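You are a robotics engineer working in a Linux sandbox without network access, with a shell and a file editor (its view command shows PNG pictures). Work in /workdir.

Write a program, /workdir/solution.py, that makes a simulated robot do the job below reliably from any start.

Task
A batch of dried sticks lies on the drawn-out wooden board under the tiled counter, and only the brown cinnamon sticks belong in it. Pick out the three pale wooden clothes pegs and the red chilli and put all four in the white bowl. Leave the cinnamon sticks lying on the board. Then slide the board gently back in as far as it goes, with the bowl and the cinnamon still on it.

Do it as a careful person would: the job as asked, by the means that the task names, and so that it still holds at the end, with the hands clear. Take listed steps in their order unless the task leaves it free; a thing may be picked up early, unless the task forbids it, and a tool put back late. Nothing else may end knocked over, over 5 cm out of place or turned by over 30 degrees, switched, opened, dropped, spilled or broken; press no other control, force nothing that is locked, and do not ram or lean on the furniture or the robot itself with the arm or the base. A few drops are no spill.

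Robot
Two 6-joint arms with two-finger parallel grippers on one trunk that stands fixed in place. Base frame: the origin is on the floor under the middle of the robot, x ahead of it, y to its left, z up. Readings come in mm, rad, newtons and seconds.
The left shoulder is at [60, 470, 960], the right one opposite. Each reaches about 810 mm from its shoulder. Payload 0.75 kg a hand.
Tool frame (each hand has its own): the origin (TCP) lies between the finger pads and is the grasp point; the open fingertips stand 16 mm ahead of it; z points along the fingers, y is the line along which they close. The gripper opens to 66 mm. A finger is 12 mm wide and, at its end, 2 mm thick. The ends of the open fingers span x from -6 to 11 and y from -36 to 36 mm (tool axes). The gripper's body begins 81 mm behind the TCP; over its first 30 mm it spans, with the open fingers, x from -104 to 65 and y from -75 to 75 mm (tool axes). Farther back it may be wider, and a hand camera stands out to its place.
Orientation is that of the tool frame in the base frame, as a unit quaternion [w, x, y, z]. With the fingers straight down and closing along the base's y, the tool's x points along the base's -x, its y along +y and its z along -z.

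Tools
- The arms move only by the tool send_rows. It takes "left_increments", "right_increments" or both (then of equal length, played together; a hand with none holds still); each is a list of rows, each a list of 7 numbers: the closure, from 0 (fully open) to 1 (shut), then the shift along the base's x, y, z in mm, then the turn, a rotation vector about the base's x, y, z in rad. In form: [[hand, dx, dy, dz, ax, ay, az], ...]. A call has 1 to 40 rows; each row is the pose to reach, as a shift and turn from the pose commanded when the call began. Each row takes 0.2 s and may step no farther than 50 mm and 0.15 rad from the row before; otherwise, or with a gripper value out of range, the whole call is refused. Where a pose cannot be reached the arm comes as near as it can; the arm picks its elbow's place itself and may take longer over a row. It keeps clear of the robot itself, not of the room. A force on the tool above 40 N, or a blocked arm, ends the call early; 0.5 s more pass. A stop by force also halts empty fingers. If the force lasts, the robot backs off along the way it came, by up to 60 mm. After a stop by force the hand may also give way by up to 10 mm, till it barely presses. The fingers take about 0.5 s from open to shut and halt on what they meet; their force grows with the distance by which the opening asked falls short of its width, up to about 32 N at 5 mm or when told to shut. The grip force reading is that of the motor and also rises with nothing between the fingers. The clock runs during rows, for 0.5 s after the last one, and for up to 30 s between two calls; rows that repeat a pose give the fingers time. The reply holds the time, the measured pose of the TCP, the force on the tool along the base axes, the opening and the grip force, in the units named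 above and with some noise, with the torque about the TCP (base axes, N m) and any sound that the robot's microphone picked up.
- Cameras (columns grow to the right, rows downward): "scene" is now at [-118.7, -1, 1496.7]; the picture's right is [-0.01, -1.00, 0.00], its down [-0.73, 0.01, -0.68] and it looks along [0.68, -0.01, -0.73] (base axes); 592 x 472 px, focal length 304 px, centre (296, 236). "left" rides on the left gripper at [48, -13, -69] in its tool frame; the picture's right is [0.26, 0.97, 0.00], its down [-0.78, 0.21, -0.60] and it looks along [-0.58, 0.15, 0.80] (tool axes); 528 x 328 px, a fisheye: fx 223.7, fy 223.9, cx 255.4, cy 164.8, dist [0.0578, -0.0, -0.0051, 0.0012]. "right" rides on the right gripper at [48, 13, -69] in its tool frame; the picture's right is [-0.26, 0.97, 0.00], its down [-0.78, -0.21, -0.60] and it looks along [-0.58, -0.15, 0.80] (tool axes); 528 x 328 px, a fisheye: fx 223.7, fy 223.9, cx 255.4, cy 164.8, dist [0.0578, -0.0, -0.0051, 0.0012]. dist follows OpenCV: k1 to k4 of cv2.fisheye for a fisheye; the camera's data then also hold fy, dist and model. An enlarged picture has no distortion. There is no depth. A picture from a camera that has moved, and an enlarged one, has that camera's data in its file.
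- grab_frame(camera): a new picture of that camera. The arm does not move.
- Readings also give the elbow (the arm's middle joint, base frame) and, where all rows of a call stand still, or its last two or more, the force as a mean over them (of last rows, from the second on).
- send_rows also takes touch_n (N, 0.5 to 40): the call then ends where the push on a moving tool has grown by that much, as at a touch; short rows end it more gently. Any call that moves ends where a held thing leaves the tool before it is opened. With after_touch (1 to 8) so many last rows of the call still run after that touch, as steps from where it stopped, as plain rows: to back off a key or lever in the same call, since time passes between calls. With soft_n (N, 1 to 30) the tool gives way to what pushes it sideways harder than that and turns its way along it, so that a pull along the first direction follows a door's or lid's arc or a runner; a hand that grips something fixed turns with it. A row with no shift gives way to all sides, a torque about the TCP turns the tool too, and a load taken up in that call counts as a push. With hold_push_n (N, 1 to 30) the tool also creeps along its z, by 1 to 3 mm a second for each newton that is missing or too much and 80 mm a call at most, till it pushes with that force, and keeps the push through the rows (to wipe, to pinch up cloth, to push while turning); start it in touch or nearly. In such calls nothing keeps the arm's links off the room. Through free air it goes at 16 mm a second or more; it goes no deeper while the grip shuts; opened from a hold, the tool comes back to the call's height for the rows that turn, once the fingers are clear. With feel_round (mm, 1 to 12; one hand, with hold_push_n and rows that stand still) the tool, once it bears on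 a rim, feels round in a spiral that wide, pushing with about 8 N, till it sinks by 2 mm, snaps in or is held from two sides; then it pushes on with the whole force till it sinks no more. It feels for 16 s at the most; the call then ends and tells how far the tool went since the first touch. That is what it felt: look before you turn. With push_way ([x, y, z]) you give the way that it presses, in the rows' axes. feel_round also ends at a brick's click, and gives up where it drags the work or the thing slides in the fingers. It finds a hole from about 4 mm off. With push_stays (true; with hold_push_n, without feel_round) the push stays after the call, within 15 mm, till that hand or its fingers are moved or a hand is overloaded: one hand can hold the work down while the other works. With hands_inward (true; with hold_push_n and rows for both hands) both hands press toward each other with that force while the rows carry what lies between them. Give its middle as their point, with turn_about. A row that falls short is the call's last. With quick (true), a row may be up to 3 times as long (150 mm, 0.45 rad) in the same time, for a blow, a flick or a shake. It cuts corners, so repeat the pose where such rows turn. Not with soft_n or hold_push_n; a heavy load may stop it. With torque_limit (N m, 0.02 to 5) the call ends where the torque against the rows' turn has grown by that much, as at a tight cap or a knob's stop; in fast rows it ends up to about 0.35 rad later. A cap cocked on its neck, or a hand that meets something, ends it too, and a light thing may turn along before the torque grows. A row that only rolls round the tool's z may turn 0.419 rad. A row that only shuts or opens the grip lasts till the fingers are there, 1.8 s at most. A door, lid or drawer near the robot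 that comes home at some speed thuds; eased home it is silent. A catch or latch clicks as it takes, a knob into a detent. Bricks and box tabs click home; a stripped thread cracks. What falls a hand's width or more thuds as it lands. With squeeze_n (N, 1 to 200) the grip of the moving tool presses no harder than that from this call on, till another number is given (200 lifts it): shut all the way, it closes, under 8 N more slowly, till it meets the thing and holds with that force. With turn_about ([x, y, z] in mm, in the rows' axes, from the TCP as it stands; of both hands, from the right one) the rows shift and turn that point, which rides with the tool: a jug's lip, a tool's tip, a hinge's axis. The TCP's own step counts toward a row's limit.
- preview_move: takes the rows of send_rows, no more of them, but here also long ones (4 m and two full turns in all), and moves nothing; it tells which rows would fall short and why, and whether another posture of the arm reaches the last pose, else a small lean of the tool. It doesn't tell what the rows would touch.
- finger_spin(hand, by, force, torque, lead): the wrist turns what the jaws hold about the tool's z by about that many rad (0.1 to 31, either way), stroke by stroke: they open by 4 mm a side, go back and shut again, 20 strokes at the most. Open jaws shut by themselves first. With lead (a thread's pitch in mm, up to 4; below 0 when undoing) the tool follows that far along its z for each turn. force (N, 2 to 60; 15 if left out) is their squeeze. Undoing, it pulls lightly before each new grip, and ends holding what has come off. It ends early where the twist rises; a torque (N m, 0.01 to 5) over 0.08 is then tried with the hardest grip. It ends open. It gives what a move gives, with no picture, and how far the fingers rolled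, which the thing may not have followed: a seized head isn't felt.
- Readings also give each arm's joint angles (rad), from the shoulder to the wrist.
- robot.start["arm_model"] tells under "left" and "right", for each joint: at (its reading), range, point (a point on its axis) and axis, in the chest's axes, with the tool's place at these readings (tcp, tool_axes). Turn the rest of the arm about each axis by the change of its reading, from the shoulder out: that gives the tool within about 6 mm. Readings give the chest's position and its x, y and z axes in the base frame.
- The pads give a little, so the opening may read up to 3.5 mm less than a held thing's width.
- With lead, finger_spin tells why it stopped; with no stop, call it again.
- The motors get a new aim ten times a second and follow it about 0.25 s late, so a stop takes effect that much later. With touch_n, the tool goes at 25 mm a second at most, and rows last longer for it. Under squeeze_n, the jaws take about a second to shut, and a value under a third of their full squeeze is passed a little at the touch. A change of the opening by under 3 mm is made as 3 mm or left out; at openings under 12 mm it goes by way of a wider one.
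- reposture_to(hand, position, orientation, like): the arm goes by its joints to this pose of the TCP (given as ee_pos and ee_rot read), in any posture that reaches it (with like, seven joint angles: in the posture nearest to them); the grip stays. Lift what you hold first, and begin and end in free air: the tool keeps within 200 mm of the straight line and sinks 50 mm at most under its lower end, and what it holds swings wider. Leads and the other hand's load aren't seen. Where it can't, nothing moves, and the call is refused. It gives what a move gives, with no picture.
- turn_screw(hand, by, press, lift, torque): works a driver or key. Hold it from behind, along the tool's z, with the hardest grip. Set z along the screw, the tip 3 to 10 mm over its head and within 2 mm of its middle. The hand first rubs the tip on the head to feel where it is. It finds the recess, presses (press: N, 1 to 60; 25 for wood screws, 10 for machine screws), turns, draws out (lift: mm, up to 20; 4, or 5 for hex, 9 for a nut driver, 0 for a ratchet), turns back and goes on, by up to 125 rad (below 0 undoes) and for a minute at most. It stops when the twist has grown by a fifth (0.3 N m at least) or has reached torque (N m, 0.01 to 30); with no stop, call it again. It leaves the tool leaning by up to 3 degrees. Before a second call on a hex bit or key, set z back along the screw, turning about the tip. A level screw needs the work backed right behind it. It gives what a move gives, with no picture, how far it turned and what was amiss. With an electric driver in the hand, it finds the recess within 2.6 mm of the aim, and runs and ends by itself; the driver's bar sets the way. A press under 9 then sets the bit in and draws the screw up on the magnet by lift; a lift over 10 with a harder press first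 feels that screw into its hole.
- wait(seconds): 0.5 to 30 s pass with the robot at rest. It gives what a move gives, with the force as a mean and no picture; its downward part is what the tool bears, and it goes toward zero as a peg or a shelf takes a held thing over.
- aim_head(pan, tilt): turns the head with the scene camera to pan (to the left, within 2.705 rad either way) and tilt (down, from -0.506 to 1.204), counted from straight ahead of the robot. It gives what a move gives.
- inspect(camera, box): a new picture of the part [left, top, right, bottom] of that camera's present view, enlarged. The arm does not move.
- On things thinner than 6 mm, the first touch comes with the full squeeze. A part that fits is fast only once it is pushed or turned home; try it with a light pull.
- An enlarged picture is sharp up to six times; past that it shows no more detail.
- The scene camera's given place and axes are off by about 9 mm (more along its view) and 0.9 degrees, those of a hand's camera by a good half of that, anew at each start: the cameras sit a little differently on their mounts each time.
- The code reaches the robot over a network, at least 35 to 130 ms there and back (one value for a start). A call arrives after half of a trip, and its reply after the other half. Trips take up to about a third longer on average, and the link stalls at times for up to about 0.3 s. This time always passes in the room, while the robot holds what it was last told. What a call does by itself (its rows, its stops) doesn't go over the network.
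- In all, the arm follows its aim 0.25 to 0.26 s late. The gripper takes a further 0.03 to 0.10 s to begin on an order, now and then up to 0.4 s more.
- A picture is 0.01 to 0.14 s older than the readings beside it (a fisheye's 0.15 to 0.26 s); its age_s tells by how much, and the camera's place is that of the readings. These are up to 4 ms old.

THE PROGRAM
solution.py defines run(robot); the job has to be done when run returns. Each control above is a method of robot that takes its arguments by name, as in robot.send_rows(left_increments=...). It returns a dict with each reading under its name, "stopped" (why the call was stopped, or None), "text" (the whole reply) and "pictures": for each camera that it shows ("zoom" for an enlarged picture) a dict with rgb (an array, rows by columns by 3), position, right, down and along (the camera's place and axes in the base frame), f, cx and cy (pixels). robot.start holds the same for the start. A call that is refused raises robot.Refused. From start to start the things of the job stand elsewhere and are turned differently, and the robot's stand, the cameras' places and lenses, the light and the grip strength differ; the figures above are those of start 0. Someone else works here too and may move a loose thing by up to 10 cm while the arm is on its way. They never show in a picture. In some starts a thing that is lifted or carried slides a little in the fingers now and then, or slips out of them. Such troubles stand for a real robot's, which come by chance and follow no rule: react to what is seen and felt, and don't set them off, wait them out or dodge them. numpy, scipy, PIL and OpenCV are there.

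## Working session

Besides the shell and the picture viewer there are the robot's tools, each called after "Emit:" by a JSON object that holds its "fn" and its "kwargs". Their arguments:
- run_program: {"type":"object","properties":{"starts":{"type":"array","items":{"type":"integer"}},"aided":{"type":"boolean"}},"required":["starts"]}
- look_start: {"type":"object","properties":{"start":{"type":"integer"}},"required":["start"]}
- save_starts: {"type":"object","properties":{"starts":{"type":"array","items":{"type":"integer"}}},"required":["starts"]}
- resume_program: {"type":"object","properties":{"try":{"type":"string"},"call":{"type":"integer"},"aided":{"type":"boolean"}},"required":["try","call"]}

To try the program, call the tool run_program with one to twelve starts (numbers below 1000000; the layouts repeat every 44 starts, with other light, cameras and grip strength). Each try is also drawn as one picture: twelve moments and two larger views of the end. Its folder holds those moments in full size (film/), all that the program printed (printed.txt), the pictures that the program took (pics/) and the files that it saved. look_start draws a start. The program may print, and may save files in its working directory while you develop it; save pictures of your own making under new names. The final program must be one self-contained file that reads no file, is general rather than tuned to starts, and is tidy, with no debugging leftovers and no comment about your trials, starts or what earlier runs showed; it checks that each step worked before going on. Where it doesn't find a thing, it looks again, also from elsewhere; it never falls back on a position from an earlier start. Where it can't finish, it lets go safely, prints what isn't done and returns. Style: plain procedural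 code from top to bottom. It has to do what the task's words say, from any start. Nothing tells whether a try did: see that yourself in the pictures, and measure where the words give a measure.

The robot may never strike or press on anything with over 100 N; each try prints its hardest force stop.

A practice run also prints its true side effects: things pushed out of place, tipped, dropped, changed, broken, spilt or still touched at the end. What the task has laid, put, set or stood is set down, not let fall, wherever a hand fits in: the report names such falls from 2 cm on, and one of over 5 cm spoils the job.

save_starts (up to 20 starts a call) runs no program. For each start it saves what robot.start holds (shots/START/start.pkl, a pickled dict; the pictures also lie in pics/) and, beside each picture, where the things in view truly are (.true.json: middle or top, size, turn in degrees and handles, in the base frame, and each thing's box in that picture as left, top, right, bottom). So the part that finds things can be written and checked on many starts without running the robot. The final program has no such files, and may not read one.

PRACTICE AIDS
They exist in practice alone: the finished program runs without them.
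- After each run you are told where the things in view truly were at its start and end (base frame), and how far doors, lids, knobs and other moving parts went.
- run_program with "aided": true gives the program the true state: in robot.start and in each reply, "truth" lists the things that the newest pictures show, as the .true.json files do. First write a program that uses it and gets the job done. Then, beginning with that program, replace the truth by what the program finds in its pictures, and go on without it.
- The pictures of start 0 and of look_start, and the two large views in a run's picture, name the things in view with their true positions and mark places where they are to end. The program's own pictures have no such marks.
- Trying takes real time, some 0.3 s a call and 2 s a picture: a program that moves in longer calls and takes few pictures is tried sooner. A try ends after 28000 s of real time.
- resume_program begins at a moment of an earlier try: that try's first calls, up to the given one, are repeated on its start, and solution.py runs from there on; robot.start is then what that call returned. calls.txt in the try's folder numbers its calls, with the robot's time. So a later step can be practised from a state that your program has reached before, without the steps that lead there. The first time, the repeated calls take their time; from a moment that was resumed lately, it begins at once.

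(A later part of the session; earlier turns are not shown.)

```bash
cd /workdir; cat dev/parts/p4_job.py
```

```text
# ---------------------------------------------------------------- looking

def overview(robot, scene):
    """An enlarged picture of the board from the head camera, whose height is corrected."""
    return lowered(robot.inspect(camera="scene", box=scene["box"])["pictures"]["zoom"], scene["sag"])


def hand_picture(robot, hand):
    """A picture from the hand's camera, with the part that the lens and the fingers leave clear."""
    latest.update(robot.grab_frame(camera=hand))
    picture = latest["pictures"][hand]
    rows, columns = np.indices(picture["rgb"].shape[:2])
    covered = np.hypot(columns - picture["cx"], rows - picture["cy"]) > 1.15 * picture["f"]
    fingers = gripper_points(latest[f"{hand}_opening"])[0]
    for side in (-1, 1):
        covered |= fill_hull(rows.shape, project(picture, carried(fingers[side * fingers[:, 1] > 0], *pose(hand))))
    return dict(picture, clear=~grow(covered, 10))


def look_down(robot, hand, spot):
    """A picture of this spot from as nearly straight above as the hand reaches."""
    outward = level(spot - SHOULDER[hand])
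    place = SHOULDER[hand] + np.clip(norm(outward) - 30.0, 480.0, 670.0) * unit(bearing(outward)) + 20.0 * UP
    closure[hand] = 0.0
    # Rolled over, the hand has its camera on the far side.
    swing(robot, hand, place, attitude(bearing(outward), 0.7) @ Rotation.from_euler("z", 2.6).as_matrix())
    picture = hand_picture(robot, hand)
    park(robot, hand)
    return picture


def sight_bowl(robot, hand, world):
    """The middle of the bowl's rim as this hand finds it from where it is, or None."""
    picture, position = hand_picture(robot, hand), pose(hand)[0]
    rough = find_bowl(picture, world, world["bowl"], 130.0)[0]
    guesses = [world["bowl"], *[cast(picture, rough, RIM_HEIGHT + error) for error in (-16.0, -4.0, 8.0)]]
    middle, normal, fit = max((fit_rim(picture, guess) for guess in guesses), key=lambda rim: rim[2])
    return position + Rotation.from_rotvec(np.cross(normal, UP)).apply(middle - position) if fit > 0.4 else None


def find_board(robot):
    """Turn the head until the board is in view, and measure it. Gives None if it is nowhere."""
    for pan, tilt in ((0.05, 0.78), (0.4, 0.8), (-0.35, 0.8), (0.05, 0.6)):
        robot.aim_head(pan=pan, tilt=tilt)
        picture = robot.grab_frame(camera="scene")["pictures"]["scene"]
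        rough = spot_board(picture)
        inward, left = board_axes(rough)
        depth, side = np.array([(-70, 0), (10, 250), (10, -250), (200, 380), (200, -380), (560, 360), (560, -360)]).T
        corners = project(picture, rough["front"] + np.outer(depth, inward) + np.outer(side, left))
        size = np.array(picture["rgb"].shape[1::-1])
        box = [int(value) for value in (*np.clip(corners.min(0), 0, size - 20), *np.clip(corners.max(0), 20, size))]
        board = fit_board(overview(robot, {"box": box, "sag": 0.0}), rough)
        if board["fit"] > 0.6:
            return dict(board, box=box)
    return None


def measure_slide(picture, scene):
    """How far the board has gone in since it was first seen."""
    wood, inward = woodness(picture), board_axes(scene)[0]
    points, normals = board_outline(scene, picture["position"])
    nose = normals @ inward < -0.5
    slides = np.arange(-60.0, scene["counter"] - 100.0)
    fits = [edge_contrast(picture, wood, points[nose] + slide * inward, normals[nose], 5.0).mean() for slide in slides]
    return slides[np.argmax(fits)]


def shift_world(world, offset):
    world["front"], world["bowl"] = world["front"] + offset, world["bowl"] + offset
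    world["offset"] = world["offset"] + offset
    for thing in world["things"]:
        thing["at"] = thing["at"] + offset


def note_bowl(scene, world):
    """Keep track of the bowl's own place on the board, and of how far the hands' pulls have swung it aside."""
    here = np.array(on_board(world, world["bowl"]))
    moved = here - scene["bowl_seen"]
    if scene["pulled"]:
        scene["swung"] += moved[1]
    elif norm(moved) > 22.0:    # seen for the first time, or moved by someone else
        scene["bowl_place"] = scene["bowl_place"] + moved
    scene.update(bowl_seen=here, pulled=False)
    astray = scene["bowl_place"][1] - here[1]
    world.update(bowl_place=scene["bowl_place"], steer=np.clip(-scene["swung"], astray - 15.0, astray + 15.0))


def survey(robot, scene):
    """Where the board, the bowl and the things are now, as the hands would find them. None without a bowl."""
    for hand in SHOULDER:
        park(robot, hand)
    # Where the head doesn't find the bowl in two pictures, each hand looks for it.
    for hand in (None, None, *SHOULDER):
        picture = overview(robot, scene)
        slid, inward = measure_slide(picture, scene), board_axes(scene)[0]
        world = {"front": scene["front"] + slid * inward, "heading": scene["heading"], "counter": scene["counter"] - slid,
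                 "slid": slid, "in_bowl": scene["in_bowl"], "offset": np.zeros(3)}
        middle = world["front"] + 230.0 * inward
        world["bowl"], fit = find_bowl(look_down(robot, hand, middle) if hand else picture, world, middle, 330.0)
        if fit > 0.45:
            note_bowl(scene, world)
            world["things"] = credible(scene, world, find_things(picture, world, 5.0))
            shift_world(world, np.median(scene["offsets"] or np.zeros((1, 3)), 0))
            return world
    return None


def credible(scene, world, things):
    """These finds, each with the grasps tried on it, without those that are likely to be no thing at all."""
    sure = [thing["kind"] for thing in things if thing["fit"] > SURE_FIT[thing["kind"]]]
    kept = []
    for thing in things:
        kind = thing["kind"]
        thing["tried"] = [grasp for grasp, place in scene["tried"] if norm(place - on_board(world, thing["at"])) < 15.0]
        missing = WANTED.get(kind, np.inf) - scene["in_bowl"].count(kind)
        clear, expected = (True, missing > 0) if thing["fit"] > SURE_FIT[kind] else (False, missing > sure.count(kind))
        if kind not in WANTED or (clear and expected) or ((clear or expected) and len(thing["tried"]) < 2):
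            kept.append(thing)
    return kept


def strays_among(things):
    return [thing for thing in things if thing["kind"] in WANTED]


def look_behind_bowl(robot, scene, world):
    """Look down with the hands' cameras for pegs and chilli that the bowl hides from the head."""
    hidden = level(world["bowl"]) + 90.0 * unit(bearing(world["bowl"]))
    for hand in sorted(SHOULDER, key=lambda hand: norm(hidden - SHOULDER[hand])):
        picture = look_down(robot, hand, hidden)
        bowl, fit = find_bowl(picture, world, world["bowl"], 50.0)
        things = find_things(picture, dict(world, bowl=bowl if fit > 0.3 else world["bowl"]), 8.0)
        strays = strays_among(credible(scene, world, [thing for thing in things if norm(level(thing["at"] - hidden)) < 100.0]))
        if strays:
            return strays
    return []


# ---------------------------------------------------------------- pegs and chilli

def holding(hand):
    return 3.0 < latest[f"{hand}_opening"] < 17.0


def close_in(robot, scene, world, thing, grasp):
    """Bring the open fingers just over the thing, under the hand's camera. Gives the grasp as it stands then, or None."""
    hand, height, radius, sag = grasp["hand"], FAR_HEIGHT, 60.0 if thing["tried"] else 36.0, 0.0
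    closure[hand] = 1.0 - grasp["opening"] / FULL_OPENING
    if not swing(robot, hand, hover(grasp["position"], grasp["rotation"], height), grasp["rotation"]):
        return None
    for _ in range(6):
        picture = hand_picture(robot, hand)
        if height == FAR_HEIGHT and thing["kind"] == "peg":
            sag = judge_sag(picture, world, thing)
        seen = find_again(lowered(picture, sag), world, thing, radius)
        miss = level(seen["at"] - thing["at"])
        moved = abs(np.sin(seen["yaw"] - thing["yaw"])) > 0.4 or norm(miss) > radius
        if moved or seen["fit"] < FAINT * SURE_FIT[thing["kind"]]:
            return None
        # Distances are what a low camera tells least well, and along the thing they matter little.
        lengthwise = (miss @ unit(seen["yaw"])) * unit(seen["yaw"])
        shift_world(world, miss - lengthwise * (height == NEAR_HEIGHT))
        thing["yaw"] = seen["yaw"]
        earlier, grasp = grasp, plan_grasp(hand, world, thing, keep=grasp)
        if np.isinf(grasp["cost"]) and height > NEAR_HEIGHT:
            shift_world(world, -lengthwise)
            grasp = plan_grasp(hand, world, thing, keep=earlier)
        if np.isinf(grasp["cost"]):
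            return None
        scene["offsets"].append(world["offset"])
        closure[hand] = 1.0 - grasp["opening"] / FULL_OPENING
        position, rotation = pose(hand)
        astray = norm(level(hover(grasp["position"], grasp["rotation"], height) - position))
        if height == NEAR_HEIGHT and astray < 7.0 and norm(turn_between(rotation, grasp["rotation"])) < 0.12:
            return grasp
        height, radius = max(height - 45.0, NEAR_HEIGHT), 36.0
        if not settle(robot, hand, hover(grasp["position"], grasp["rotation"], height), grasp["rotation"], tolerance=height / 5):
            return None
    return None


def rake(robot, plan):
    """Set the shut fingertips down just beyond the thing, and draw it nearer."""
    hand = plan["hand"]
    open_to(robot, hand, 0.0)
    lower(robot, hand, plan["position"] - 14.0 * UP, plan["rotation"])
    glide(robot, hand, pose(hand)[0] + plan["rake"], plan["rotation"], step=6.0)


def pick(robot, world, thing, grasp):
    """Go down till the fingertips touch the board, and lift the thing. Gives the hold, or None."""
    hand = grasp["hand"]
    lower(robot, hand, grasp["position"] - 14.0 * UP, grasp["rotation"])
    hold = hold_of(thing["kind"], pose(hand)[1], grasp["offset"])
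    shut(robot, hand, SQUEEZE[thing["kind"]])
    if not holding(hand):
        open_to(robot, hand, grasp["opening"])
        return None
    (position, rotation), drift = pose(hand), plan_lift(hand, world, hold)
    top = CLEAR_HEIGHT - BOARD_TOP + 18.0
    climbs = np.linspace(0.0, top, 11)[1:, None]
    shares = np.maximum(climbs - STRAIGHT_LIFT, 0.0) / (top - STRAIGHT_LIFT)
    follow(robot, hand, position + climbs * UP + shares * drift, np.tile(rotation, (len(climbs), 1, 1)))
    return hold if holding(hand) else None


def let_go(robot, hand):
    """Open a little and draw the fingers out. Tells whether they held the thing till then."""
    held = holding(hand)
    open_to(robot, hand, RELEASE_OPENING)
    rise(robot, hand, CLEAR_HEIGHT)
    return held


def put_in_bowl(robot, hand, world, hold):
    """Carry the held thing to the bowl under the hand's camera, and lay it in. Tells whether it did."""
    height = FAR_HEIGHT
    for _ in range(12):
        release = plan_release(hand, world, hold)
        if np.isinf(release["cost"]) or not holding(hand):
            return False
        over = hover(release["position"], release["rotation"], height)
        if height == FAR_HEIGHT:
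            arrived = rise(robot, hand, CLEAR_HEIGHT) and swing(robot, hand, over, release["rotation"])
        else:
            arrived = settle(robot, hand, over, release["rotation"], tolerance=height / 5)
        if not arrived:
            height = FAR_HEIGHT
        elif height > NEAR_HEIGHT:
            bowl = sight_bowl(robot, hand, world)
            if bowl is None:
                return False
            miss, world["bowl"] = norm(bowl - world["bowl"]), bowl
            if miss > 35.0:
                height = FAR_HEIGHT
            elif miss < 12.0 or height == FAR_HEIGHT:
                height = max(height - 45.0, NEAR_HEIGHT)
        elif lower(robot, hand, release["position"], release["rotation"]) < min(20.0, 45.0 - release["fall"]):
            return let_go(robot, hand)
        else:
            height = FAR_HEIGHT
    return False


def lay_on_board(robot, hand, world, hold, grasp):
    """Lay the held thing down on a free place that the other hand reaches, or else back where it was."""
    rise(robot, hand, CLEAR_HEIGHT)
    relay = plan_relay(hand, world, hold, grasp["rotation"])
    position, rotation = ((grasp if np.isinf(relay["cost"]) else relay)[key] for key in ("position", "rotation"))
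    swing(robot, hand, hover(position, rotation, FAR_HEIGHT), rotation)
    if holding(hand):
        settle(robot, hand, hover(position, rotation, NEAR_HEIGHT), rotation, tolerance=8.0)
        lower(robot, hand, position - 8.0 * UP, rotation)
    let_go(robot, hand)


def choose(world, strays):
    """The thing to take next with its grasp, and whether that hand reaches into the bowl."""
    to_bowl = {hand: plan_release(hand, world, hold_of("peg", attitude(0.0, 0.45), 0.0))["cost"] for hand in SHOULDER}
    limit = min(max(7.0, min(to_bowl.values())), 15.0)
    options = []
    for thing in strays:
        later = 10.0 * (thing["kind"] != "chilli") + 30.0 * (thing["fit"] < SURE_FIT[thing["kind"]])
        for hand in SHOULDER:
            grasp, direct = plan_grasp(hand, world, thing), to_bowl[hand] <= limit
            tries = sum(failed["hand"] == hand for failed in thing["tried"][1:])
            cost = grasp["cost"] + later + (0.3 * to_bowl[hand] if direct else 12.0) + (2.0 * tries ** 2 if tries < 7 else np.inf)
            options.append((cost, thing, grasp, direct))
    return min(options, key=lambda option: option[0])


def sort_things(robot, scene):
    """Put the pegs and the chilli in the bowl. Gives what isn't done, or None."""
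    for _ in range(36):
        world = survey(robot, scene)
        if world is None:
            return "the bowl was not found"
        strays = strays_among(world["things"])
        if not strays and len(scene["in_bowl"]) < sum(WANTED.values()):
            strays = look_behind_bowl(robot, scene, world)
            world["things"] += strays
        if not strays:
            return None
        cost, thing, grasp, direct = choose(world, strays)
        if (np.isinf(cost) or not direct) and draw_bowl(robot, scene, world):
            continue
        if np.isinf(cost) and len(thing["tried"]) > 2:
            return f"a {thing['kind']} lies where no hand can take it"
        scene["tried"].append((grasp, np.array(on_board(world, thing["at"]))))
        if np.isinf(cost):
            continue
        hand, grasp = grasp["hand"], close_in(robot, scene, world, thing, grasp)
        if grasp and "rake" in grasp:
            rake(robot, grasp)
            continue
        hold = grasp and pick(robot, world, thing, grasp)
        if hold is None:
            continue
        world["things"] = [other for other in world["things"] if other is not thing]
        if direct and put_in_bowl(robot, hand, world, hold):
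            scene["in_bowl"].append(thing["kind"])
        elif holding(hand):
            lay_on_board(robot, hand, world, hold, grasp)
    return "a peg or the chilli is still on the board"


# ---------------------------------------------------------------- the bowl and the board

def hook_bowl(robot, scene, world, hook):
    """Reach into the bowl under the hand's camera and pull. Tells whether the hand got as far as the bowl."""
    hand, position, rotation, shift = (hook[key] for key in ("hand", "position", "rotation", "shift"))
    closure[hand] = 1.0 - HOOK_OPENING / FULL_OPENING
    if not swing(robot, hand, hover(position, rotation, 90.0), rotation):
        return False
    for height, doubt in ((55.0, 42.0), (36.0, 22.0)):
        bowl = sight_bowl(robot, hand, world)
        if bowl is None:
            return False
        miss = bowl - world["bowl"]
        position, world["bowl"], world["offset"] = position + miss, bowl, world["offset"] + level(miss)
        scene["offsets"].append(world["offset"])
        if norm(level(miss)) > doubt or not settle(robot, hand, hover(position, rotation, height), rotation, tolerance=height / 7):
            return False
    if lower(robot, hand, position, rotation) < 8.0:
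        send(robot, hand, [[0.0, 0.0, 12.0, 0.0, 0.0, 0.0]])    # takes up the play of the joints
        for share in np.linspace(0.0, 1.0, int(norm(shift) / 20.0) + 2)[1:]:
            if not glide(robot, hand, position + share * shift, rotation, step=7.0):
                break
        glide(robot, hand, pose(hand)[0] + 6.0 * UP - 12.0 * shift / norm(shift), rotation, step=7.0)
    return True


def draw_bowl(robot, scene, world):
    """Where the bowl would stop the board early, draw it forward on the board. Tells whether that was tried."""
    length = plan_draw(world, 3.0 + 1.5 * scene["draws"])
    if length is None or scene["draws"] >= 9:
        return False
    # A long way is gone in two draws, so that the second can straighten the bowl.
    length -= 90.0 * (length > 130.0)
    hook = min((plan_hook(hand, world, length) for hand in SHOULDER), key=lambda plan: plan["cost"])
    if np.isinf(hook["cost"]):
        return False
    scene["draws"] += 1
    way, goal = np.sign(length), np.array(on_board(world, world["bowl"] + bowl_shift(world, length)))
    allowance = scene["allowance"].get((hook["hand"], way), np.zeros(2))
    hook["shift"] *= 1.0 + allowance[0] / norm(hook["shift"])
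    hook["position"] -= allowance[1] * board_axes(world)[1]
    if hook_bowl(robot, scene, world, hook):
        scene["pulled"] = True
        lost = (way, 1.0) * (scene["bowl_seen"] - goal) if survey(robot, scene) else [np.inf]
        # A hand falls short and aside by much the same each time, unless its finger has slipped out.
        if lost[0] < 22.0:
            scene["allowance"][hook["hand"], way] = np.clip(allowance + 0.8 * lost, (-8.0, -12.0), (25.0, 12.0))
    return True


def make_room(robot, scene):
    """Set the bowl where it lets the board go in farthest. Gives what isn't done, or None."""
    while True:
        world = survey(robot, scene)
        if world is None:
            return "the bowl was not found"
        if not draw_bowl(robot, scene, world):
            return None


def push_board(robot, scene, world, goal):
    """Push the board in slowly, watching its edge, till it has slid this far. Tells whether it met its stop first."""
    push = min((plan_push(hand, world, goal - world["slid"]) for hand in SHOULDER), key=lambda plan: plan["cost"])
    if np.isinf(push["cost"]):
        return False
    hand, rotation, inward = push["hand"], push["rotation"], board_axes(world)[0]
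    start = push["position"] - PUSH_RUN_UP * inward
    closure[hand] = 1.0
    if not (swing(robot, hand, hover(start, rotation, 130.0), rotation) and settle(robot, hand, start, rotation, tolerance=8.0)
            and settle(robot, hand, start + 25.0 * inward, rotation, tolerance=6.0)):
        return False
    slid, pressed, home = world["slid"], 0.0, False
    for _ in range(40):
        gone = (pose(hand)[0] - start) @ inward
        slipped_off = gone - (slid - world["slid"]) > PUSH_RUN_UP + 45.0
        if slid > goal - 2.0 or slipped_off or home or pressed > 40.0:
            break
        step = np.clip(0.5 * (goal - slid), 4.0, 25.0)
        if not glide(robot, hand, start + (gone + step) * inward, rotation, step=step / 4):
            pressed = np.inf
        gain = (pose(hand)[0] - start) @ inward - gone
        pressed = pressed + step - gain if gain < 0.35 * step else 0.0
        slid = measure_slide(overview(robot, scene), scene)
        home = pressed > 11.0 and scene["counter"] - slid < BOARD_HOME + 16.0
    glide(robot, hand, pose(hand)[0] - 60.0 * inward, rotation)
    return home


def slide_board_in(robot, scene):
    """Slide the board in till it meets its stop or the bowl allows no more. Gives what isn't done, or None."""
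    world = survey(robot, scene)
    if world is None:
        return "the bowl was not found"
    goal = world["slid"] + max(travel_left(world, world["bowl"], LEEWAY) - 3.0, 0.0)
    for _ in range(4):
        home = push_board(robot, scene, world, goal)
        world = survey(robot, scene)
        if world is None:
            return "the bowl is no longer seen on the board"
        if home:
            return None
        if world["slid"] > goal - 8.0:
            short = world["counter"] - BOARD_HOME
            if short > 10.0:
                print(f"The board is in as far as the bowl allows, about {short:.0f} mm short of its own stop.")
            return None
    return "the board would not slide in all the way"


def do_job(robot):
    """Gives what isn't done, or None."""
    for hand in SHOULDER:
        park(robot, hand)
    scene = find_board(robot)
    if scene is None:
        return "the board was not found"
    scene.update(offsets=[], tried=[], in_bowl=[], draws=0, allowance={},
                 bowl_place=np.zeros(2), bowl_seen=np.zeros(2), pulled=False, swung=0.0)
    # Drawing the bowl forward may uncover something, so the board is looked over once more.
    problem = sort_things(robot, scene) or make_room(robot, scene) or sort_things(robot, scene)
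    if problem:
        return f"{problem}, so the board stays out"
    if len(scene["in_bowl"]) < sum(WANTED.values()):
        print(f"Only {len(scene['in_bowl'])} things were laid in the bowl, but no other peg or chilli is to be seen on the board.")
    return slide_board_in(robot, scene)


def run(robot):
    latest.update(robot.start)
    closure.update(left=0.0, right=0.0)
    problem = do_job(robot)
    for hand in SHOULDER:
        if closure[hand] == 1.0 and holding(hand):
            position, rotation = pose(hand)
            lower(robot, hand, level(position) + BOARD_TOP * UP, rotation)
            let_go(robot, hand)
        park(robot, hand)
    if problem:
        print(f"Not done: {problem}.")
```

```bash
cd /workdir; cat dev/parts/p3_plan.py
```

```text
# ---------------------------------------------------------------- planning

def shortfall(value, wanted, scale):
    return (np.maximum(wanted - value, 0.0) / scale) ** 2


def from_bowl(world, points, hollow=False):
    """Distance of the points from the bowl, taken as solid or, for a hand that reaches in, as a wall."""
    radius, height = norm(level(points - world["bowl"])), points[..., 2] - world["bowl"][2] + RIM_HEIGHT
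    wall = radius - np.interp(height, BOWL_PROFILE[:, 1], BOWL_PROFILE[:, 0])
    if hollow:
        wall = np.abs(wall + 2.0) - 2.0
    return np.where(height > RIM_HEIGHT, np.hypot(np.maximum(wall, 0.0), height - RIM_HEIGHT), 0.9 * wall)


def from_counter(world, points):
    beside = np.maximum(np.maximum(points[..., 2] - COUNTER_TOP, RAIL_BOTTOM - points[..., 2]), 0.0)
    return np.hypot(np.maximum(world["counter"] - on_board(world, points)[0], 0.0), beside)


def hover(position, rotation, height):
    """The place this high over a pose: straight above it at first, then back along the fingers."""
    straight = min(height, 18.0)
    return position + straight * UP + (height - straight) * rotation[..., 2] / rotation[..., 2:, 2]


def reach_cost(hand, position, rotation, heights):
    """What it costs to come near the arm's limits at the pose(s) and over them."""
    slack = np.min([solve_joints(hand, hover(position, rotation, height), rotation)[1] for height in heights], 0)
    return np.where(slack > 2.0, shortfall(slack, 22.0, 10.0), np.inf)


def room_cost(world, position, rotation, opening, things, heights):
    """What it costs to bring the gripper near the bowl, the furniture and these things."""
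    fingers, body = gripper_points(opening)
    points = np.vstack([fingers, body])
    room = np.full(len(position), np.inf)
    for height in heights:
        placed = carried(points, hover(position, rotation, height), rotation)
        room = np.min([room, from_bowl(world, placed).min(1), from_counter(world, placed).min(1),
                       placed[:, len(fingers):, 2].min(1) - BOARD_TOP], 0)
    cost = np.where(room > 2.0, shortfall(room, 25.0, 9.0), np.inf)
    low = carried(np.vstack([fingers[:48], gripper_points(THICKNESS)[0][:48], body]), position, rotation)
    for thing in things:
        gap = from_thing(thing, low).min(1)
        cost += np.where(gap > -1.0, shortfall(gap, 13.0, 4.0 if thing["kind"] == "cinnamon" else 6.0), np.inf)
    return cost


def sweep_cost(thing, point, skew, others):
    """What it costs when fingers that close askew at the point(s) swing the thing toward these others."""
    spine = np.linspace(-0.5, 0.5, 9) * (LENGTH[thing["kind"]] - THICKNESS) - ((point - thing["at"]) @ unit(thing["yaw"]))[:, None]
    swept = point[:, None] + spine[..., None] * unit(thing["yaw"] + np.outer([0.0, 0.5, 1.0], skew))[:, :, None]
    cost = np.zeros(len(point))
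    for other in others:
        gap = from_thing(other, swept).min(-1) - THICKNESS / 2
        cost += shortfall(gap.min(0), np.minimum(gap[0], 14.0), 3.0 if other["kind"] == "cinnamon" else 8.0)
    return cost


def cheapest(cost, extra):
    """The index and cost of the best candidate. The dearer `extra` cost is only worked out as far as needed."""
    order = np.argsort(cost)
    best, least = order[0], np.inf
    for first in range(0, len(order), 400):
        batch = order[first:first + 400]
        batch = batch[cost[batch] < least]
        if len(batch) == 0:
            break
        total = cost[batch] + extra(batch)
        if total.min() < least:
            best, least = batch[total.argmin()], total.min()
    return best, least


def tip_down(point, rotation, opening):
    """The TCP's place(s) at which the fingertips just touch the board on either side of the point."""
    lowest = 5.0 * np.abs(rotation[..., 2, 0]) + opening / 2 * np.abs(rotation[..., 2, 1])
    return level(point) + (BOARD_TOP + lowest)[..., None] * UP - FINGERTIP * rotation[..., 2]


def change_cost(hand, thing, keep, rotation, offset):
    """What it costs to repeat what has failed more than once, or to depart from the plan `keep`."""
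    cost = sum(2.0 * (norm(turn_between(failed["rotation"], rotation)) < 0.15) for failed in thing["tried"][1:] if failed["hand"] == hand)
    if keep is None:
        return cost
    return cost + (norm(turn_between(keep["rotation"], rotation)) / 0.25) ** 2 + ((offset - keep["offset"]) / 14) ** 2


def plan_rake(hand, world, thing, others, keep):
    """How this hand can set its shut fingertips down beyond the thing, and draw it to where it is easier to take."""
    turn, pitch, share, beyond = grid(np.arange(-60, 61, 15), (34, 40, 45, 52), np.linspace(-0.36, 0.36, 7), (0, 8, 16, 24, 32))
    heading = bearing(thing["at"] - SHOULDER[hand]) + np.radians(turn)
    rotation, ahead, axis = attitude(heading, np.radians(pitch)), unit(heading), unit(thing["yaw"])
    offset, shift = share * LENGTH[thing["kind"]], -(beyond + RAKE)[:, None] * ahead
    position = tip_down(thing["at"] + np.outer(offset, axis) + beyond[:, None] * ahead, rotation, 0.0)
    spine = thing["at"] + np.outer(np.linspace(-0.4, 0.4, 5) * LENGTH[thing["kind"]], axis)
    way = spine + np.array([0.3, 0.6, 1.0])[:, None, None, None] * shift[:, None]
    free = np.min([inside_edge(world, way) - 10.0, from_bowl(world, way), *[from_thing(other, way) for other in others]], 0).min((0, 2))
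    cost = (turn / 60) ** 2 + (share / 0.3) ** 2 + ((beyond - 32) / 14) ** 2 + ((pitch - 34) / 35) ** 2 + shortfall(free, 30.0, 12.0)
    cost = np.where((free > THICKNESS) & (np.abs(ahead @ axis) < 0.9), cost, np.inf)
    cost += change_cost(hand, thing, keep, rotation, offset) + 2.0 * sum("rake" in failed for failed in thing["tried"])
    cost += reach_cost(hand, position, rotation, (0.0, NEAR_HEIGHT, FAR_HEIGHT)) + reach_cost(hand, position + shift, rotation, (0.0,))
    points = np.vstack(gripper_points(46.0))

    def room(i):
        placed = np.hstack([carried(points, position[i] + step, rotation[i]) for step in (18.0 * UP, 0.0, shift[i] / 2, shift[i])])
        gap = np.min([from_bowl(world, placed) - 22.0, from_counter(world, placed),
                      *[from_thing(other, placed) for other in others]], 0).min(1)
        return np.where(gap > 2.0, shortfall(gap, 20.0, 9.0), np.inf)

    best, total = cheapest(cost, room)
    return {"hand": hand, "position": position[best], "rotation": rotation[best], "opening": 46.0, "offset": offset[best],
            "rake": shift[best], "cost": total}


def plan_grasp(hand, world, thing, keep=None):
    """The best way for this hand to take the thing, or else to rake it out first; with `keep`, one near that earlier plan."""
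    end, skew, pitch, roll, offset = grid((0, 180), (0, -12, 12, -24, 24, -35, 35, -45, 45), (-15, 0, 10, 20, 28, 34, 40, 45, 52),
                                          (0, -8, 8, -15, 15), np.arange(-3, 4) * 0.12 * LENGTH[thing["kind"]])
    rotation = attitude(thing["yaw"] + np.radians(end + skew), np.radians(pitch), np.radians(roll))
    point = thing["at"] + offset[:, None] * unit(thing["yaw"] + np.radians(end))
    others = [other for other in world["things"] if other is not thing and norm(other["at"] - thing["at"]) < 220.0]
    cost = (skew / 25) ** 2 + (roll / 10) ** 2 + (5.5 * offset / LENGTH[thing["kind"]]) ** 2 + ((pitch - 22) / 35) ** 2
    cost += sweep_cost(thing, point, np.radians(skew), others) + change_cost(hand, thing, keep, rotation, offset)
    width = THICKNESS / np.cos(np.radians(skew)) + 14.0 * np.abs(np.tan(np.radians(skew)))
    plans = []
    for opening in (46.0, 34.0, 25.0):
        position = tip_down(point, rotation, opening)
        play = (opening - width) / 2
        base = np.where(play > 4.0, cost + shortfall(play, 14.0, 6.0), np.inf) + (opening * np.sin(np.radians(roll)) / 6) ** 2
        best, total = cheapest(base + reach_cost(hand, position, rotation, (0.0, NEAR_HEIGHT, FAR_HEIGHT)),
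                               lambda i: room_cost(world, position[i], rotation[i], opening, others, (0.0, NEAR_HEIGHT, 60.0)))
        plans.append({"hand": hand, "position": position[best], "rotation": rotation[best], "opening": opening,
                      "offset": offset[best], "cost": total})
    # Far out, a grasp that misses may push the thing beyond reach.
    if min(plan["cost"] for plan in plans) + max(norm(level(thing["at"] - SHOULDER[hand])) - 720.0, 0.0) / 10.0 > 7.0:
        plans.append(plan_rake(hand, world, thing, others, keep))
    return min(plans, key=lambda plan: plan["cost"])


def hold_of(kind, rotation, offset):
    """How a thing that was taken off the board in this attitude lies in the tool frame."""
    axis = np.cross(rotation[:, 1], UP)
    axis /= norm(axis)
    middle = FINGERTIP * rotation[:, 2] + (THICKNESS / 2 - 5.0 * abs(rotation[2, 0])) * UP - offset * axis
    ends = middle + np.outer([-0.5, 0.5], axis) * (LENGTH[kind] - THICKNESS)
    return {"kind": kind, "middle": middle @ rotation, "axis": axis @ rotation, "ends": ends @ rotation}


def plan_lift(hand, world, hold):
    """How far to move sideways in lifting, so that the held thing keeps well over the board."""
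    position, rotation = pose(hand)
    way, length = grid(np.arange(0, 360, 20), np.arange(0, 81, 16))
    drift = length[:, None] * unit(np.radians(way))
    rotations, climb = np.tile(rotation, (len(drift), 1, 1)), CLEAR_HEIGHT - BOARD_TOP - STRAIGHT_LIFT
    cost = (length / 80) ** 2 + shortfall(inside_edge(world, position + rotation @ hold["middle"] + drift), 80.0, 25.0)
    for share in (0.3, 0.6, 1.0):
        passing = position + STRAIGHT_LIFT * UP + share * (drift + climb * UP)
        sagged = passing - 15.0 * UP
        cost += reach_cost(hand, passing, rotations, (0.0,)) + room_cost(world, sagged, rotations, THICKNESS, [], (0.0,))
        cost += shortfall(from_bowl(world, carried(hold["ends"], sagged, rotations)).min(1), 28.0, 8.0)
    return drift[cost.argmin()]


def plan_release(hand, world, hold):
    """The best pose in which to lay the held thing in the bowl, on what is there already."""
    pile = world["bowl"][2] - RIM_HEIGHT + BOARD_TOP + PILE[min(len(world["in_bowl"]), len(PILE) - 1)]
    outward = bearing(world["bowl"] - SHOULDER[hand])
    turn, pitch, roll, short, height = grid((0, -20, 20, -40, 40), np.arange(5, 46, 5), (0, -12, 12), (-8, 0, 8, 16), np.arange(6, 39, 4))
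    rotation = attitude(outward + np.radians(turn), np.radians(pitch), np.radians(roll))
    middle = level(world["bowl"]) - short[:, None] * unit(outward) + (pile + height)[:, None] * UP
    position = middle - rotation @ hold["middle"]
    ends = carried(hold["ends"], position, rotation)
    # One end may stand out over the rim, but not the middle.
    inside = -from_bowl(world, np.minimum(ends, [np.inf, np.inf, world["bowl"][2]])) - 4.0
    fits = np.minimum(inside.min(1), ends[..., 2].min(1) - pile + 1.0) - THICKNESS / 2
    cost = (height / 14) ** 2 + (short / 12) ** 2 + (turn / 60) ** 2 + (roll / 20) ** 2 + shortfall(fits, 4.0, 4.0)
    cost = np.where((fits > 0.0) & (middle[:, 2] < world["bowl"][2]), cost, np.inf)
    cost += reach_cost(hand, position, rotation, (0.0, NEAR_HEIGHT, FAR_HEIGHT))
    points = np.vstack(gripper_points(RELEASE_OPENING))

    def room(i):
        placed = carried(points, position[i], rotation[i])
        gap = np.minimum(from_bowl(world, placed, hollow=True), from_counter(world, placed)).min(1)
        return np.where(gap > 3.0, shortfall(gap, 16.0, 6.0), np.inf)

    best, total = cheapest(cost, room)
    return {"position": position[best], "rotation": rotation[best], "fall": height[best], "cost": total}


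def plan_relay(hand, world, hold, facing):
    """Where on the board to lay the held thing, level as it was taken, so that the other hand can take it."""
    other = "left" if hand == "right" else "right"
    inward, left = board_axes(world)
    depth, side, turn = grid(np.arange(50, 260, 25), np.arange(-200, 201, 25), np.arange(-180, 180, 15))
    spot = world["front"] + depth[:, None] * inward + side[:, None] * left + THICKNESS / 2 * UP
    rotation = Rotation.from_euler("z", turn, degrees=True).as_matrix() @ facing
    position, axis = spot - rotation @ hold["middle"], rotation @ hold["axis"]
    ends = spot[:, None] + np.outer([-0.5, 0.0, 0.5], np.ones(3)) * LENGTH[hold["kind"]] * axis[:, None]
    gap = np.min([inside_edge(world, ends) - 10.0, from_bowl(world, ends) - 35.0,
                  *[from_thing(thing, ends) for thing in world["things"]]], 0).min(1)
    cost = np.where(gap > 15.0, shortfall(gap, 45.0, 15.0), np.inf) + reach_cost(hand, position, rotation, (0.0, NEAR_HEIGHT, FAR_HEIGHT))
    takes = [attitude(bearing(way * axis), np.radians(pitch)) for way in (1, -1) for pitch in (15, 33)]
    costs = np.array([reach_cost(other, tip_down(spot, take, 46.0), take, (0.0, NEAR_HEIGHT, FAR_HEIGHT)) for take in takes])
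    take = np.array(takes)[costs.argmin(0), np.arange(len(spot))]

    def room(i):
        return (room_cost(world, position[i], rotation[i], RELEASE_OPENING, world["things"], (0.0, 60.0))
                + room_cost(world, tip_down(spot[i], take[i], 46.0), take[i], 46.0, world["things"], (0.0, 60.0)))

    best, total = cheapest(cost + costs.min(0) + (norm(level(position - pose(hand)[0])) / 300) ** 2, room)
    return {"position": position[best], "rotation": rotation[best], "cost": total}


def travel_left(world, spots, leeway):
    """How much farther the board may go in with the bowl on these spots.

    The bowl is too tall to pass under the counter, and it must not end out of place: it has to stay
    within the leeway either of its place on the board or of its place in the room.
    """
    depth, side = on_board(world, spots)
    forward, aside = world["bowl_place"][0] - depth, world["bowl_place"][1] - side
    till_astray = forward - world["slid"] + np.sqrt(np.maximum(leeway ** 2 - aside ** 2, 0.0))
    till_astray = np.where(np.hypot(forward, aside) < leeway, np.inf, np.where(np.abs(aside) < leeway, till_astray, -np.inf))
    return np.minimum(np.minimum(world["counter"] - depth - RIM_RADIUS - 4.0, world["counter"] - BOARD_HOME + 16.0), till_astray)


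def bowl_shift(world, length):
    """How the bowl moves when it is drawn this far toward the front, and steered."""
    inward, left = board_axes(world)
    aside = world["steer"] * (1.0 - np.exp(-np.abs(length) / RIM_RADIUS))
    return np.multiply.outer(aside, left) - np.multiply.outer(length, inward)


def plan_draw(world, gain):
    """How far to draw the bowl toward the front so that the board goes in farthest. None unless that gains so much."""
    length = np.arange(-80.0, 360.0, 2.0)
    shift = bowl_shift(world, length)
    spots = world["bowl"] + shift
    worth = travel_left(world, spots, LEEWAY - 6.0) - 0.02 * np.abs(length)
    worth[inside_edge(world, spots) < BOWL_PROFILE[0, 0] + 12.0] = -np.inf
    way = level(world["bowl"]) + np.linspace(0.0, 1.0, 20)[:, None, None] * shift + (BOARD_TOP + THICKNESS / 2) * UP
    for thing in world["things"]:
        gap = from_thing(thing, way) - BOWL_PROFILE[1, 0]
        worth[gap.min(0) < np.minimum(gap[0] - 0.5, 6.0)] = -np.inf
    secure = inside_edge(world, world["bowl"]) > BOWL_PROFILE[0, 0]
    staying = travel_left(world, world["bowl"], LEEWAY) if secure else -np.inf
    if abs(world["steer"]) > 16.0:    # only a draw of some length, forward or back, straightens a bowl that has turned
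        worth[np.abs(length) < 44.0] = staying = -np.inf
    return length[worth.argmax()] if worth.max() > staying + gain else None


def plan_hook(hand, world, length):
    """How this hand can hook one fingertip inside the bowl and draw it this far toward the front.

    The bowl swings into line behind the fingertip and turns as it does. So the fingertip runs along
    the line that the bowl stood on, which also undoes what an earlier draw has turned.
    """
    inward, left = board_axes(world)
    aside = np.clip(world["steer"], -30.0, 30.0)
    pull, ahead = -np.sign(length) * inward, np.sqrt(HOOK_RADIUS ** 2 - aside ** 2)
    way, turn, pitch, roll = grid((-1, 1), (0, 15, 30, 40, 50), np.arange(0, 43, 7), np.arange(-21, 29, 7))
    rotation = attitude(bearing(pull) + np.radians(way * (90 - turn)), np.radians(pitch), np.radians(way * roll))
    tip = way[:, None] * HOOK_OPENING / 2 * rotation[..., 1] + FINGERTIP * rotation[..., 2]
    # A leaning finger bears on the bowl not with its very tip, but higher up.
    beyond = 8.0 * (rotation[..., 2] @ left) / -rotation[..., 2, 2]
    touch = world["bowl"] + np.outer(aside + beyond, left) + ahead * pull - HOOK_DEPTH * UP - tip
    start, shift = touch - 13.0 * pull, (13.0 + abs(length) + 0.6 * (HOOK_RADIUS - ahead)) * pull
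    cost = ((pitch / 35) ** 2 + (turn / 60) ** 2 + ((roll - 7) / 20) ** 2
            + reach_cost(hand, start, rotation, (0.0, 36.0, 90.0)) + reach_cost(hand, start + shift, rotation, (0.0, 60.0)))
    fingers, body = gripper_points(HOOK_OPENING)
    flank = fingers[(fingers[:, 1] > 0) & (fingers[:, 2] < FINGERTIP - 10.0)]

    def room(i):
        placed = np.hstack([carried(np.vstack([fingers, body]), hover(start[i], rotation[i], height), rotation[i]) for height in (0.0, 18.0, 36.0)])
        gap = np.minimum(from_bowl(world, placed, hollow=True), from_counter(world, placed) - 10.0).min(1)
        placed = carried(flank * np.where([False, True, False], way[i, None, None], 1.0), touch[i] - 10.0 * UP, rotation[i])
        clear = np.where(placed[..., 2] < world["bowl"][2], -from_bowl(world, placed) - 4.0, np.inf).min(1)
        return np.where(gap > 3.0, shortfall(gap, 12.0, 5.0) + shortfall(clear, 3.0, 3.5), np.inf)

    best, total = cheapest(cost, room)
    return {"hand": hand, "position": start[best], "rotation": rotation[best], "shift": shift, "cost": total}


def plan_push(hand, world, distance):
    """Where and how this hand's shut fingers can push on the board's edge over the whole distance."""
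    inward, left = board_axes(world)
    side, turn, pitch = grid(np.arange(-215, 216, 10), np.arange(-75, 76, 15), (15, 25, 35))
    depth = BOARD_NOSE * (1 - np.sqrt(1 - (side / BOARD_HALF_WIDTH) ** 2))
    rotation = attitude(world["heading"] + np.radians(turn), np.radians(pitch))
    position = (world["front"] + np.outer(depth - 5.0, inward) + np.outer(side, left)
                - 0.65 * BOARD_THICKNESS * UP - FINGERTIP * rotation[..., 2])
    cost = (side / 130) ** 2 + (turn / 50) ** 2 + ((pitch - 25) / 15) ** 2
    cost = cost + reach_cost(hand, position - PUSH_RUN_UP * inward, rotation, (0.0, NEAR_HEIGHT, 130.0))
    for share in (0.5, 1.0):
        cost = cost + reach_cost(hand, position + (share * distance + 10.0) * inward, rotation, (0.0,))
    points = np.vstack(gripper_points(0.0))

    def room(i):
        placed = carried(points, position[i], rotation[i])
        gap = np.min([from_bowl(world, placed) - 15.0, from_counter(world, placed + distance * inward),
                      *[from_thing(thing, placed) + 15.0 for thing in world["things"]]], 0).min(1)
        return np.where(gap > 10.0, shortfall(gap, 35.0, 10.0), np.inf)

    best, total = cheapest(cost, room)
    return {"hand": hand, "position": position[best], "rotation": rotation[best], "cost": total}
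```

```bash
cd /workdir; cat dev/parts/p1_arm.py; cat dev/build.sh; cat dev/dbg.py
```

```text
# ---------------------------------------------------------------- the arms

def attitude(heading, pitch, roll=0.0):
    """Fingers down, then pitched toward the heading and rolled to the left of it."""
    angles = np.stack(np.broadcast_arrays(heading, roll, np.pi - pitch), -1)
    return Rotation.from_euler("ZXY", angles).as_matrix()


def solve_joints(hand, position, rotation):
    """Joint angles for the pose(s), and the slack (about in mm) before the nearest limit of the arm."""
    wrist = position - HAND * rotation[..., 2] - SHOULDER[hand]
    span, waist = norm(wrist), bearing(wrist)
    slope = np.arctan2(norm(level(wrist)), wrist[..., 2])
    upper = slope - np.arccos(np.minimum((UPPER_ARM ** 2 + span ** 2 - FOREARM ** 2) / (2 * UPPER_ARM * span), 1.0))
    fore = slope + np.arccos(np.minimum((FOREARM ** 2 + span ** 2 - UPPER_ARM ** 2) / (2 * FOREARM * span), 1.0))
    turn = np.swapaxes(Rotation.from_euler("ZY", np.stack([waist, fore], -1)).as_matrix(), -1, -2) @ rotation
    twist = np.arctan2(turn[..., 1, 2], turn[..., 0, 2])
    bend = np.arccos(np.clip(turn[..., 2, 2], -1.0, 1.0))
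    spin = np.arctan2(turn[..., 2, 1], -turn[..., 2, 0])
    slack = np.min([UPPER_ARM + FOREARM - 4.0 - span, 250.0 * (LOWEST_UPPER_ARM - upper), 100.0 * (bend - 0.2),
                    100.0 * (2.2 - bend), 60.0 * (2.0 - np.abs(twist)), 60.0 * (3.0 - np.abs(spin))], 0)
    return np.stack([waist, upper, fore, twist, bend, spin], -1), slack


def forward(hand, joints):
    """The TCP's positions and rotations for an array of joint angles."""
    upper = Rotation.from_euler("ZY", joints[:, [0, 1]])
    fore = Rotation.from_euler("ZY", joints[:, [0, 2]])
    tool = fore * Rotation.from_euler("ZYZ", joints[:, 3:])
    return SHOULDER[hand] + UPPER_ARM * upper.apply(UP) + FOREARM * fore.apply(UP) + HAND * tool.apply(UP), tool.as_matrix()


def gripper_points(opening):
    """Points on the two fingers, and on the body with its cameras, in the tool frame."""
    behind, x, y, side = grid(np.arange(0, 92, 7), (-1, 0, 1), (0, 1), (-1, 1))
    fingers = np.stack([x * np.minimum(6 + 0.42 * behind, 30),
                        side * (opening / 2 + y * np.minimum(2 + 0.45 * behind, 25)), FINGERTIP - behind], -1)
    rail = grid((-30, 30), np.linspace(-75, 75, 7), (-81, -111))
    cameras = grid((-104, -70, 45, 65), (-25, 0, 25), (-75, -111))
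    return fingers, np.vstack([np.stack(rail, -1), np.stack(cameras, -1)])


def carried(points, position, rotation):
    """Tool frame points as they lie at the pose(s)."""
    return position[..., None, :] + points @ np.swapaxes(rotation, -1, -2)


def pose(hand):
    w, x, y, z = latest[f"{hand}_ee_rot"]
    return np.array(latest[f"{hand}_ee_pos"], float), Rotation.from_quat([x, y, z, w]).as_matrix()


def turn_between(start, end):
    """The rotation vector(s) that take one attitude to the other."""
    return Rotation.from_matrix(end @ np.swapaxes(start, -1, -2)).as_rotvec()


def send(robot, hand, steps, **options):
    """Play shifts and turns with the hand's present closure. Tells whether they ran to their end."""
    rows = [[closure[hand], *map(float, step)] for step in steps]
    try:
        latest.update(robot.send_rows(**{f"{hand}_increments": rows}, **options))
    except robot.Refused:
        return False
    return latest["stopped"] is None


def follow(robot, hand, positions, rotations):
    """Go through these poses, a row each, and come to rest."""
    position, rotation = pose(hand)
    positions, rotations = np.vstack([positions, positions[-1:]]), np.vstack([rotations, rotations[-1:]])
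    for first in range(0, len(positions), 22):
        part = slice(first, first + 22)
        if not send(robot, hand, np.hstack([positions[part] - position, turn_between(rotation, rotations[part])])):
            return False
        position, rotation = positions[part][-1], rotations[part][-1]
    return True


def glide(robot, hand, position, rotation, step=15.0):
    """Move in a straight line, by at most `step` a row."""
    start, facing = pose(hand)
    turn = turn_between(facing, rotation)
    count = int(np.ceil(max(norm(position - start) / step, norm(turn) / 0.08, 1.0)))
    shares = np.arange(1, count + 1)[:, None] / count
    return follow(robot, hand, start + shares * (position - start), Rotation.from_rotvec(shares * turn).as_matrix() @ facing)


def swing(robot, hand, position, rotation, step=30.0):
    """Move joint by joint, which keeps within the arm's limits, and never dip on the way."""
    start, facing = pose(hand)
    shares = np.linspace(0.0, 1.0, 400)[:, None]
    joints = (1 - shares) * solve_joints(hand, start, facing)[0] + shares * solve_joints(hand, position, rotation)[0]
    positions, rotations = forward(hand, joints)
    positions[:, 2] = np.maximum(positions[:, 2], np.linspace(start[2], position[2], 400))
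    effort = np.cumsum(np.maximum(norm(np.diff(positions, axis=0)) / step, norm(turn_between(rotations[:-1], rotations[1:])) / 0.1))
    rows = 1 + np.searchsorted(effort, np.linspace(0.0, effort[-1], int(effort[-1]) + 2)[1:])
    return follow(robot, hand, positions[rows], rotations[rows])


def settle(robot, hand, position, rotation, tolerance=3.0):
    """Correct what the soft joints leave short of the pose. Tells whether the hand got near it."""
    for _ in range(6):
        now, facing = pose(hand)
        if norm(position - now) < tolerance and norm(turn_between(facing, rotation)) < 0.05:
            break
        if not glide(robot, hand, position, rotation):
            return False
    return norm(position - pose(hand)[0]) < tolerance + 10.0


def open_to(robot, hand, opening):
    closure[hand] = float(np.clip(1.0 - opening / FULL_OPENING, 0.0, 1.0))
    send(robot, hand, np.zeros((3, 6)))


def shut(robot, hand, force):
    """Close the fingers with this force. Gives the opening at which they stop."""
    closure[hand] = 1.0
    send(robot, hand, np.zeros((7, 6)), squeeze_n=force)
    return latest[f"{hand}_opening"]


def lower(robot, hand, position, rotation):
    """Sink in short steps to the position, or till the hand bears lightly on something. Gives the height that is left."""
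    pressed = 0.0
    for _ in range(30):
        height, load = pose(hand)[0][2], latest[f"{hand}_wrist_force"][2]
        if height < position[2] + 1.0 or pressed > (6.0 if load > 10.0 else 14.0):
            break
        drop = min(max(0.4 * (height - position[2]), 4.0), 12.0)
        if not glide(robot, hand, level(position) + (height - drop) * UP, rotation, step=6.0):
            break
        sunk = height - pose(hand)[0][2]
        pressed = pressed + drop - sunk if load > 3.0 and sunk < 0.3 * drop else 0.0
    if pressed > 6.0:
        send(robot, hand, [[0.0, 0.0, pressed, 0.0, 0.0, 0.0]])
    return pose(hand)[0][2] - position[2]


def rise(robot, hand, height):
    """Bring the fingertips up to this height, and a little back toward the shoulder. Tells whether they got there."""
    for _ in range(6):
        position, rotation = pose(hand)
        climb = height - (position + FINGERTIP * rotation[:, 2])[2]
        if climb < 10.0:
            return True
        back = level(SHOULDER[hand] - position)
        glide(robot, hand, position + (climb + 18.0) * (UP + 0.2 * back / norm(back)), rotation)
    return False


def park(robot, hand):
    """Take the hand up and out of the head camera's view of the board."""
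    place = SHOULDER[hand] + np.array([190.0, -30.0 * np.sign(SHOULDER[hand][1]), 150.0])
    for _ in range(5):
        if norm(pose(hand)[0] - place) > 40.0 and rise(robot, hand, CLEAR_HEIGHT):
            swing(robot, hand, place, attitude(0.0, 0.0), step=40.0)


#!/bin/bash
cd /workdir/dev; cat parts/p[0-4]_*.py > ../solution.py
[ "$1" = dbg ] && cat dbg.py >> ../solution.py
python3 -m py_compile ../solution.py && wc -l ../solution.py; rm -rf ../__pycache__


# ================= debug wrapper (practice only)
import sys, functools, pickle, time, traceback
np.set_printoptions(precision=1, suppress=True, linewidth=200)
LOG = open("log.txt", "w"); REC = []
def log(*a): print(*a, file=LOG, flush=True)
def _ang(R):
    a = Rotation.from_matrix(R).as_euler('ZXY', degrees=True); return (round(a[0]), round((360 - a[2]) % 360 - 180), round(a[1]))
def _fmt(v):
        return '{' + ' '.join(f"{k}={_fmt(x)}" for k, x in v.items() if k not in ('rgb', 'clear', 'right', 'down', 'along', 'dist', 'box', 'offsets')) + '}'
    if isinstance(v, (list, tuple)): return '[' + ', '.join(_fmt(x) for x in v) + ']'
    if isinstance(v, np.ndarray): return str(_ang(v)) if v.shape == (3, 3) else str(v)
    if isinstance(v, (float, np.floating)): return f"{v:.2f}"
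    return str(v)
class Spy:
    def __init__(s, r): s.r = r; s.n = 0; s.truth = {}
    def __getattr__(s, k):
        f = getattr(s.r, k)
        if k in ('start', 'Refused'): return f
        def g(**kw):
            try: r = f(**kw)
            except s.r.Refused as e: log('REFUSED', k, kw, e); print('REFUSED', s.n, e); raise
            s.n += 1
            if r.get('truth') and r.get('pictures'):
                s.truth = r['truth']
                log('      TRUTH', ' '.join(f"{t['name'].split()[-1]}{[round(x) for x in t['centre']]}{t.get('yaw', t.get('now'))}" + (f"T{t['tilt']}" if t.get('tilt') else '') for t in s.truth))
            if k == 'send_rows':
                h = 'left' if 'left_increments' in kw else 'right'; rows = kw[h + '_increments']
                extra = [l for l in r['text'].split('\n') if not l.startswith(('left_', 'right_', 'chest', 'head', 'clock', 'left joints', 'right joints'))]
                log(f"   #{s.n} t{r['clock']:.0f} {h[0]} n{len(rows)} d{np.array(rows[-1][1:4])} a{np.degrees(rows[-1][4:])} -> {np.array(r[h+'_ee_pos'])} F{np.array(r[h+'_wrist_force'])} op{r[h+'_opening']} g{r[h+'_grasp_force']}", r['stopped'] or '', ' '.join(extra)[:300])
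                CALLS.append((s.n, h, rows, {k: v for k, v in r.items() if k.startswith(h) or k in ('clock', 'stopped')}))
                if r['stopped'] or any(w in r['text'] for w in ('thud', 'knock', 'clink', 'heard')): print(f"#{s.n}", (r['stopped'] or ' '.join(extra))[:90])
            else: log(f"   #{s.n} {k} {kw}")
            return r
        return g
CALLS = []
def _trace(name):
    f = globals()[name]
    @functools.wraps(f)
    def g(*a, **k):
        if name == 'find_again' and sys._getframe(1).f_code.co_name != 'close_in': return f(*a, **k)
        if name in BIG: log(f"> {name}", _fmt([x for x in a[1:] if not (isinstance(x, dict) and ('things' in x or 'box' in x))]))
        snap = pickle.dumps([({kk: vv for kk, vv in x.items() if kk not in ('rgb', 'clear')} if isinstance(x, dict) else x) for x in a]) if name in KEEP else None
        r = f(*a, **k)
        if name in KEEP: REC.append(dict(name=name, call=SPY.n, args=pickle.loads(snap), result=r, truth=SPY.truth, latest={k: v for k, v in latest.items() if k.startswith(('left', 'right'))}))
        log(f"< {name}", _fmt(r))
        if name in SAY and (not r or name in ('lay_on_board', 'look_behind_bowl')): print(f"#{SPY.n} {name}", _fmt(r)[:100])
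        return r
    globals()[name] = g
BIG = ('rake', 'close_in', 'pick', 'put_in_bowl', 'lay_on_board', 'draw_bowl', 'hook_bowl', 'push_board', 'lower', 'settle', 'look_behind_bowl')
KEEP = ('find_again', 'find_bowl', 'find_things', 'measure_slide')
SAY = ('rake', 'close_in', 'hook_bowl', 'pick', 'put_in_bowl', 'lay_on_board', 'look_behind_bowl')
for _n in BIG + ('find_board', 'survey', 'find_again', 'find_bowl', 'find_things', 'measure_slide', 'plan_relay', 'shut', 'plan_draw', 'plan_hook', 'sight_bowl', 'fit_rim', 'plan_push', 'choose', 'plan_lift', 'judge_sag'): _trace(_n)
_run = run
def run(robot):
    global SPY
    SPY = Spy(robot); t0 = time.time()
    try: _run(SPY)
    except Exception: traceback.print_exc(); print(traceback.format_exc()[-900:])
    print('calls', SPY.n, 'clock', latest['clock'], 'real', round(time.time() - t0))
    pickle.dump(dict(rec=REC, calls=CALLS), open('rec.pkl', 'wb'))
```

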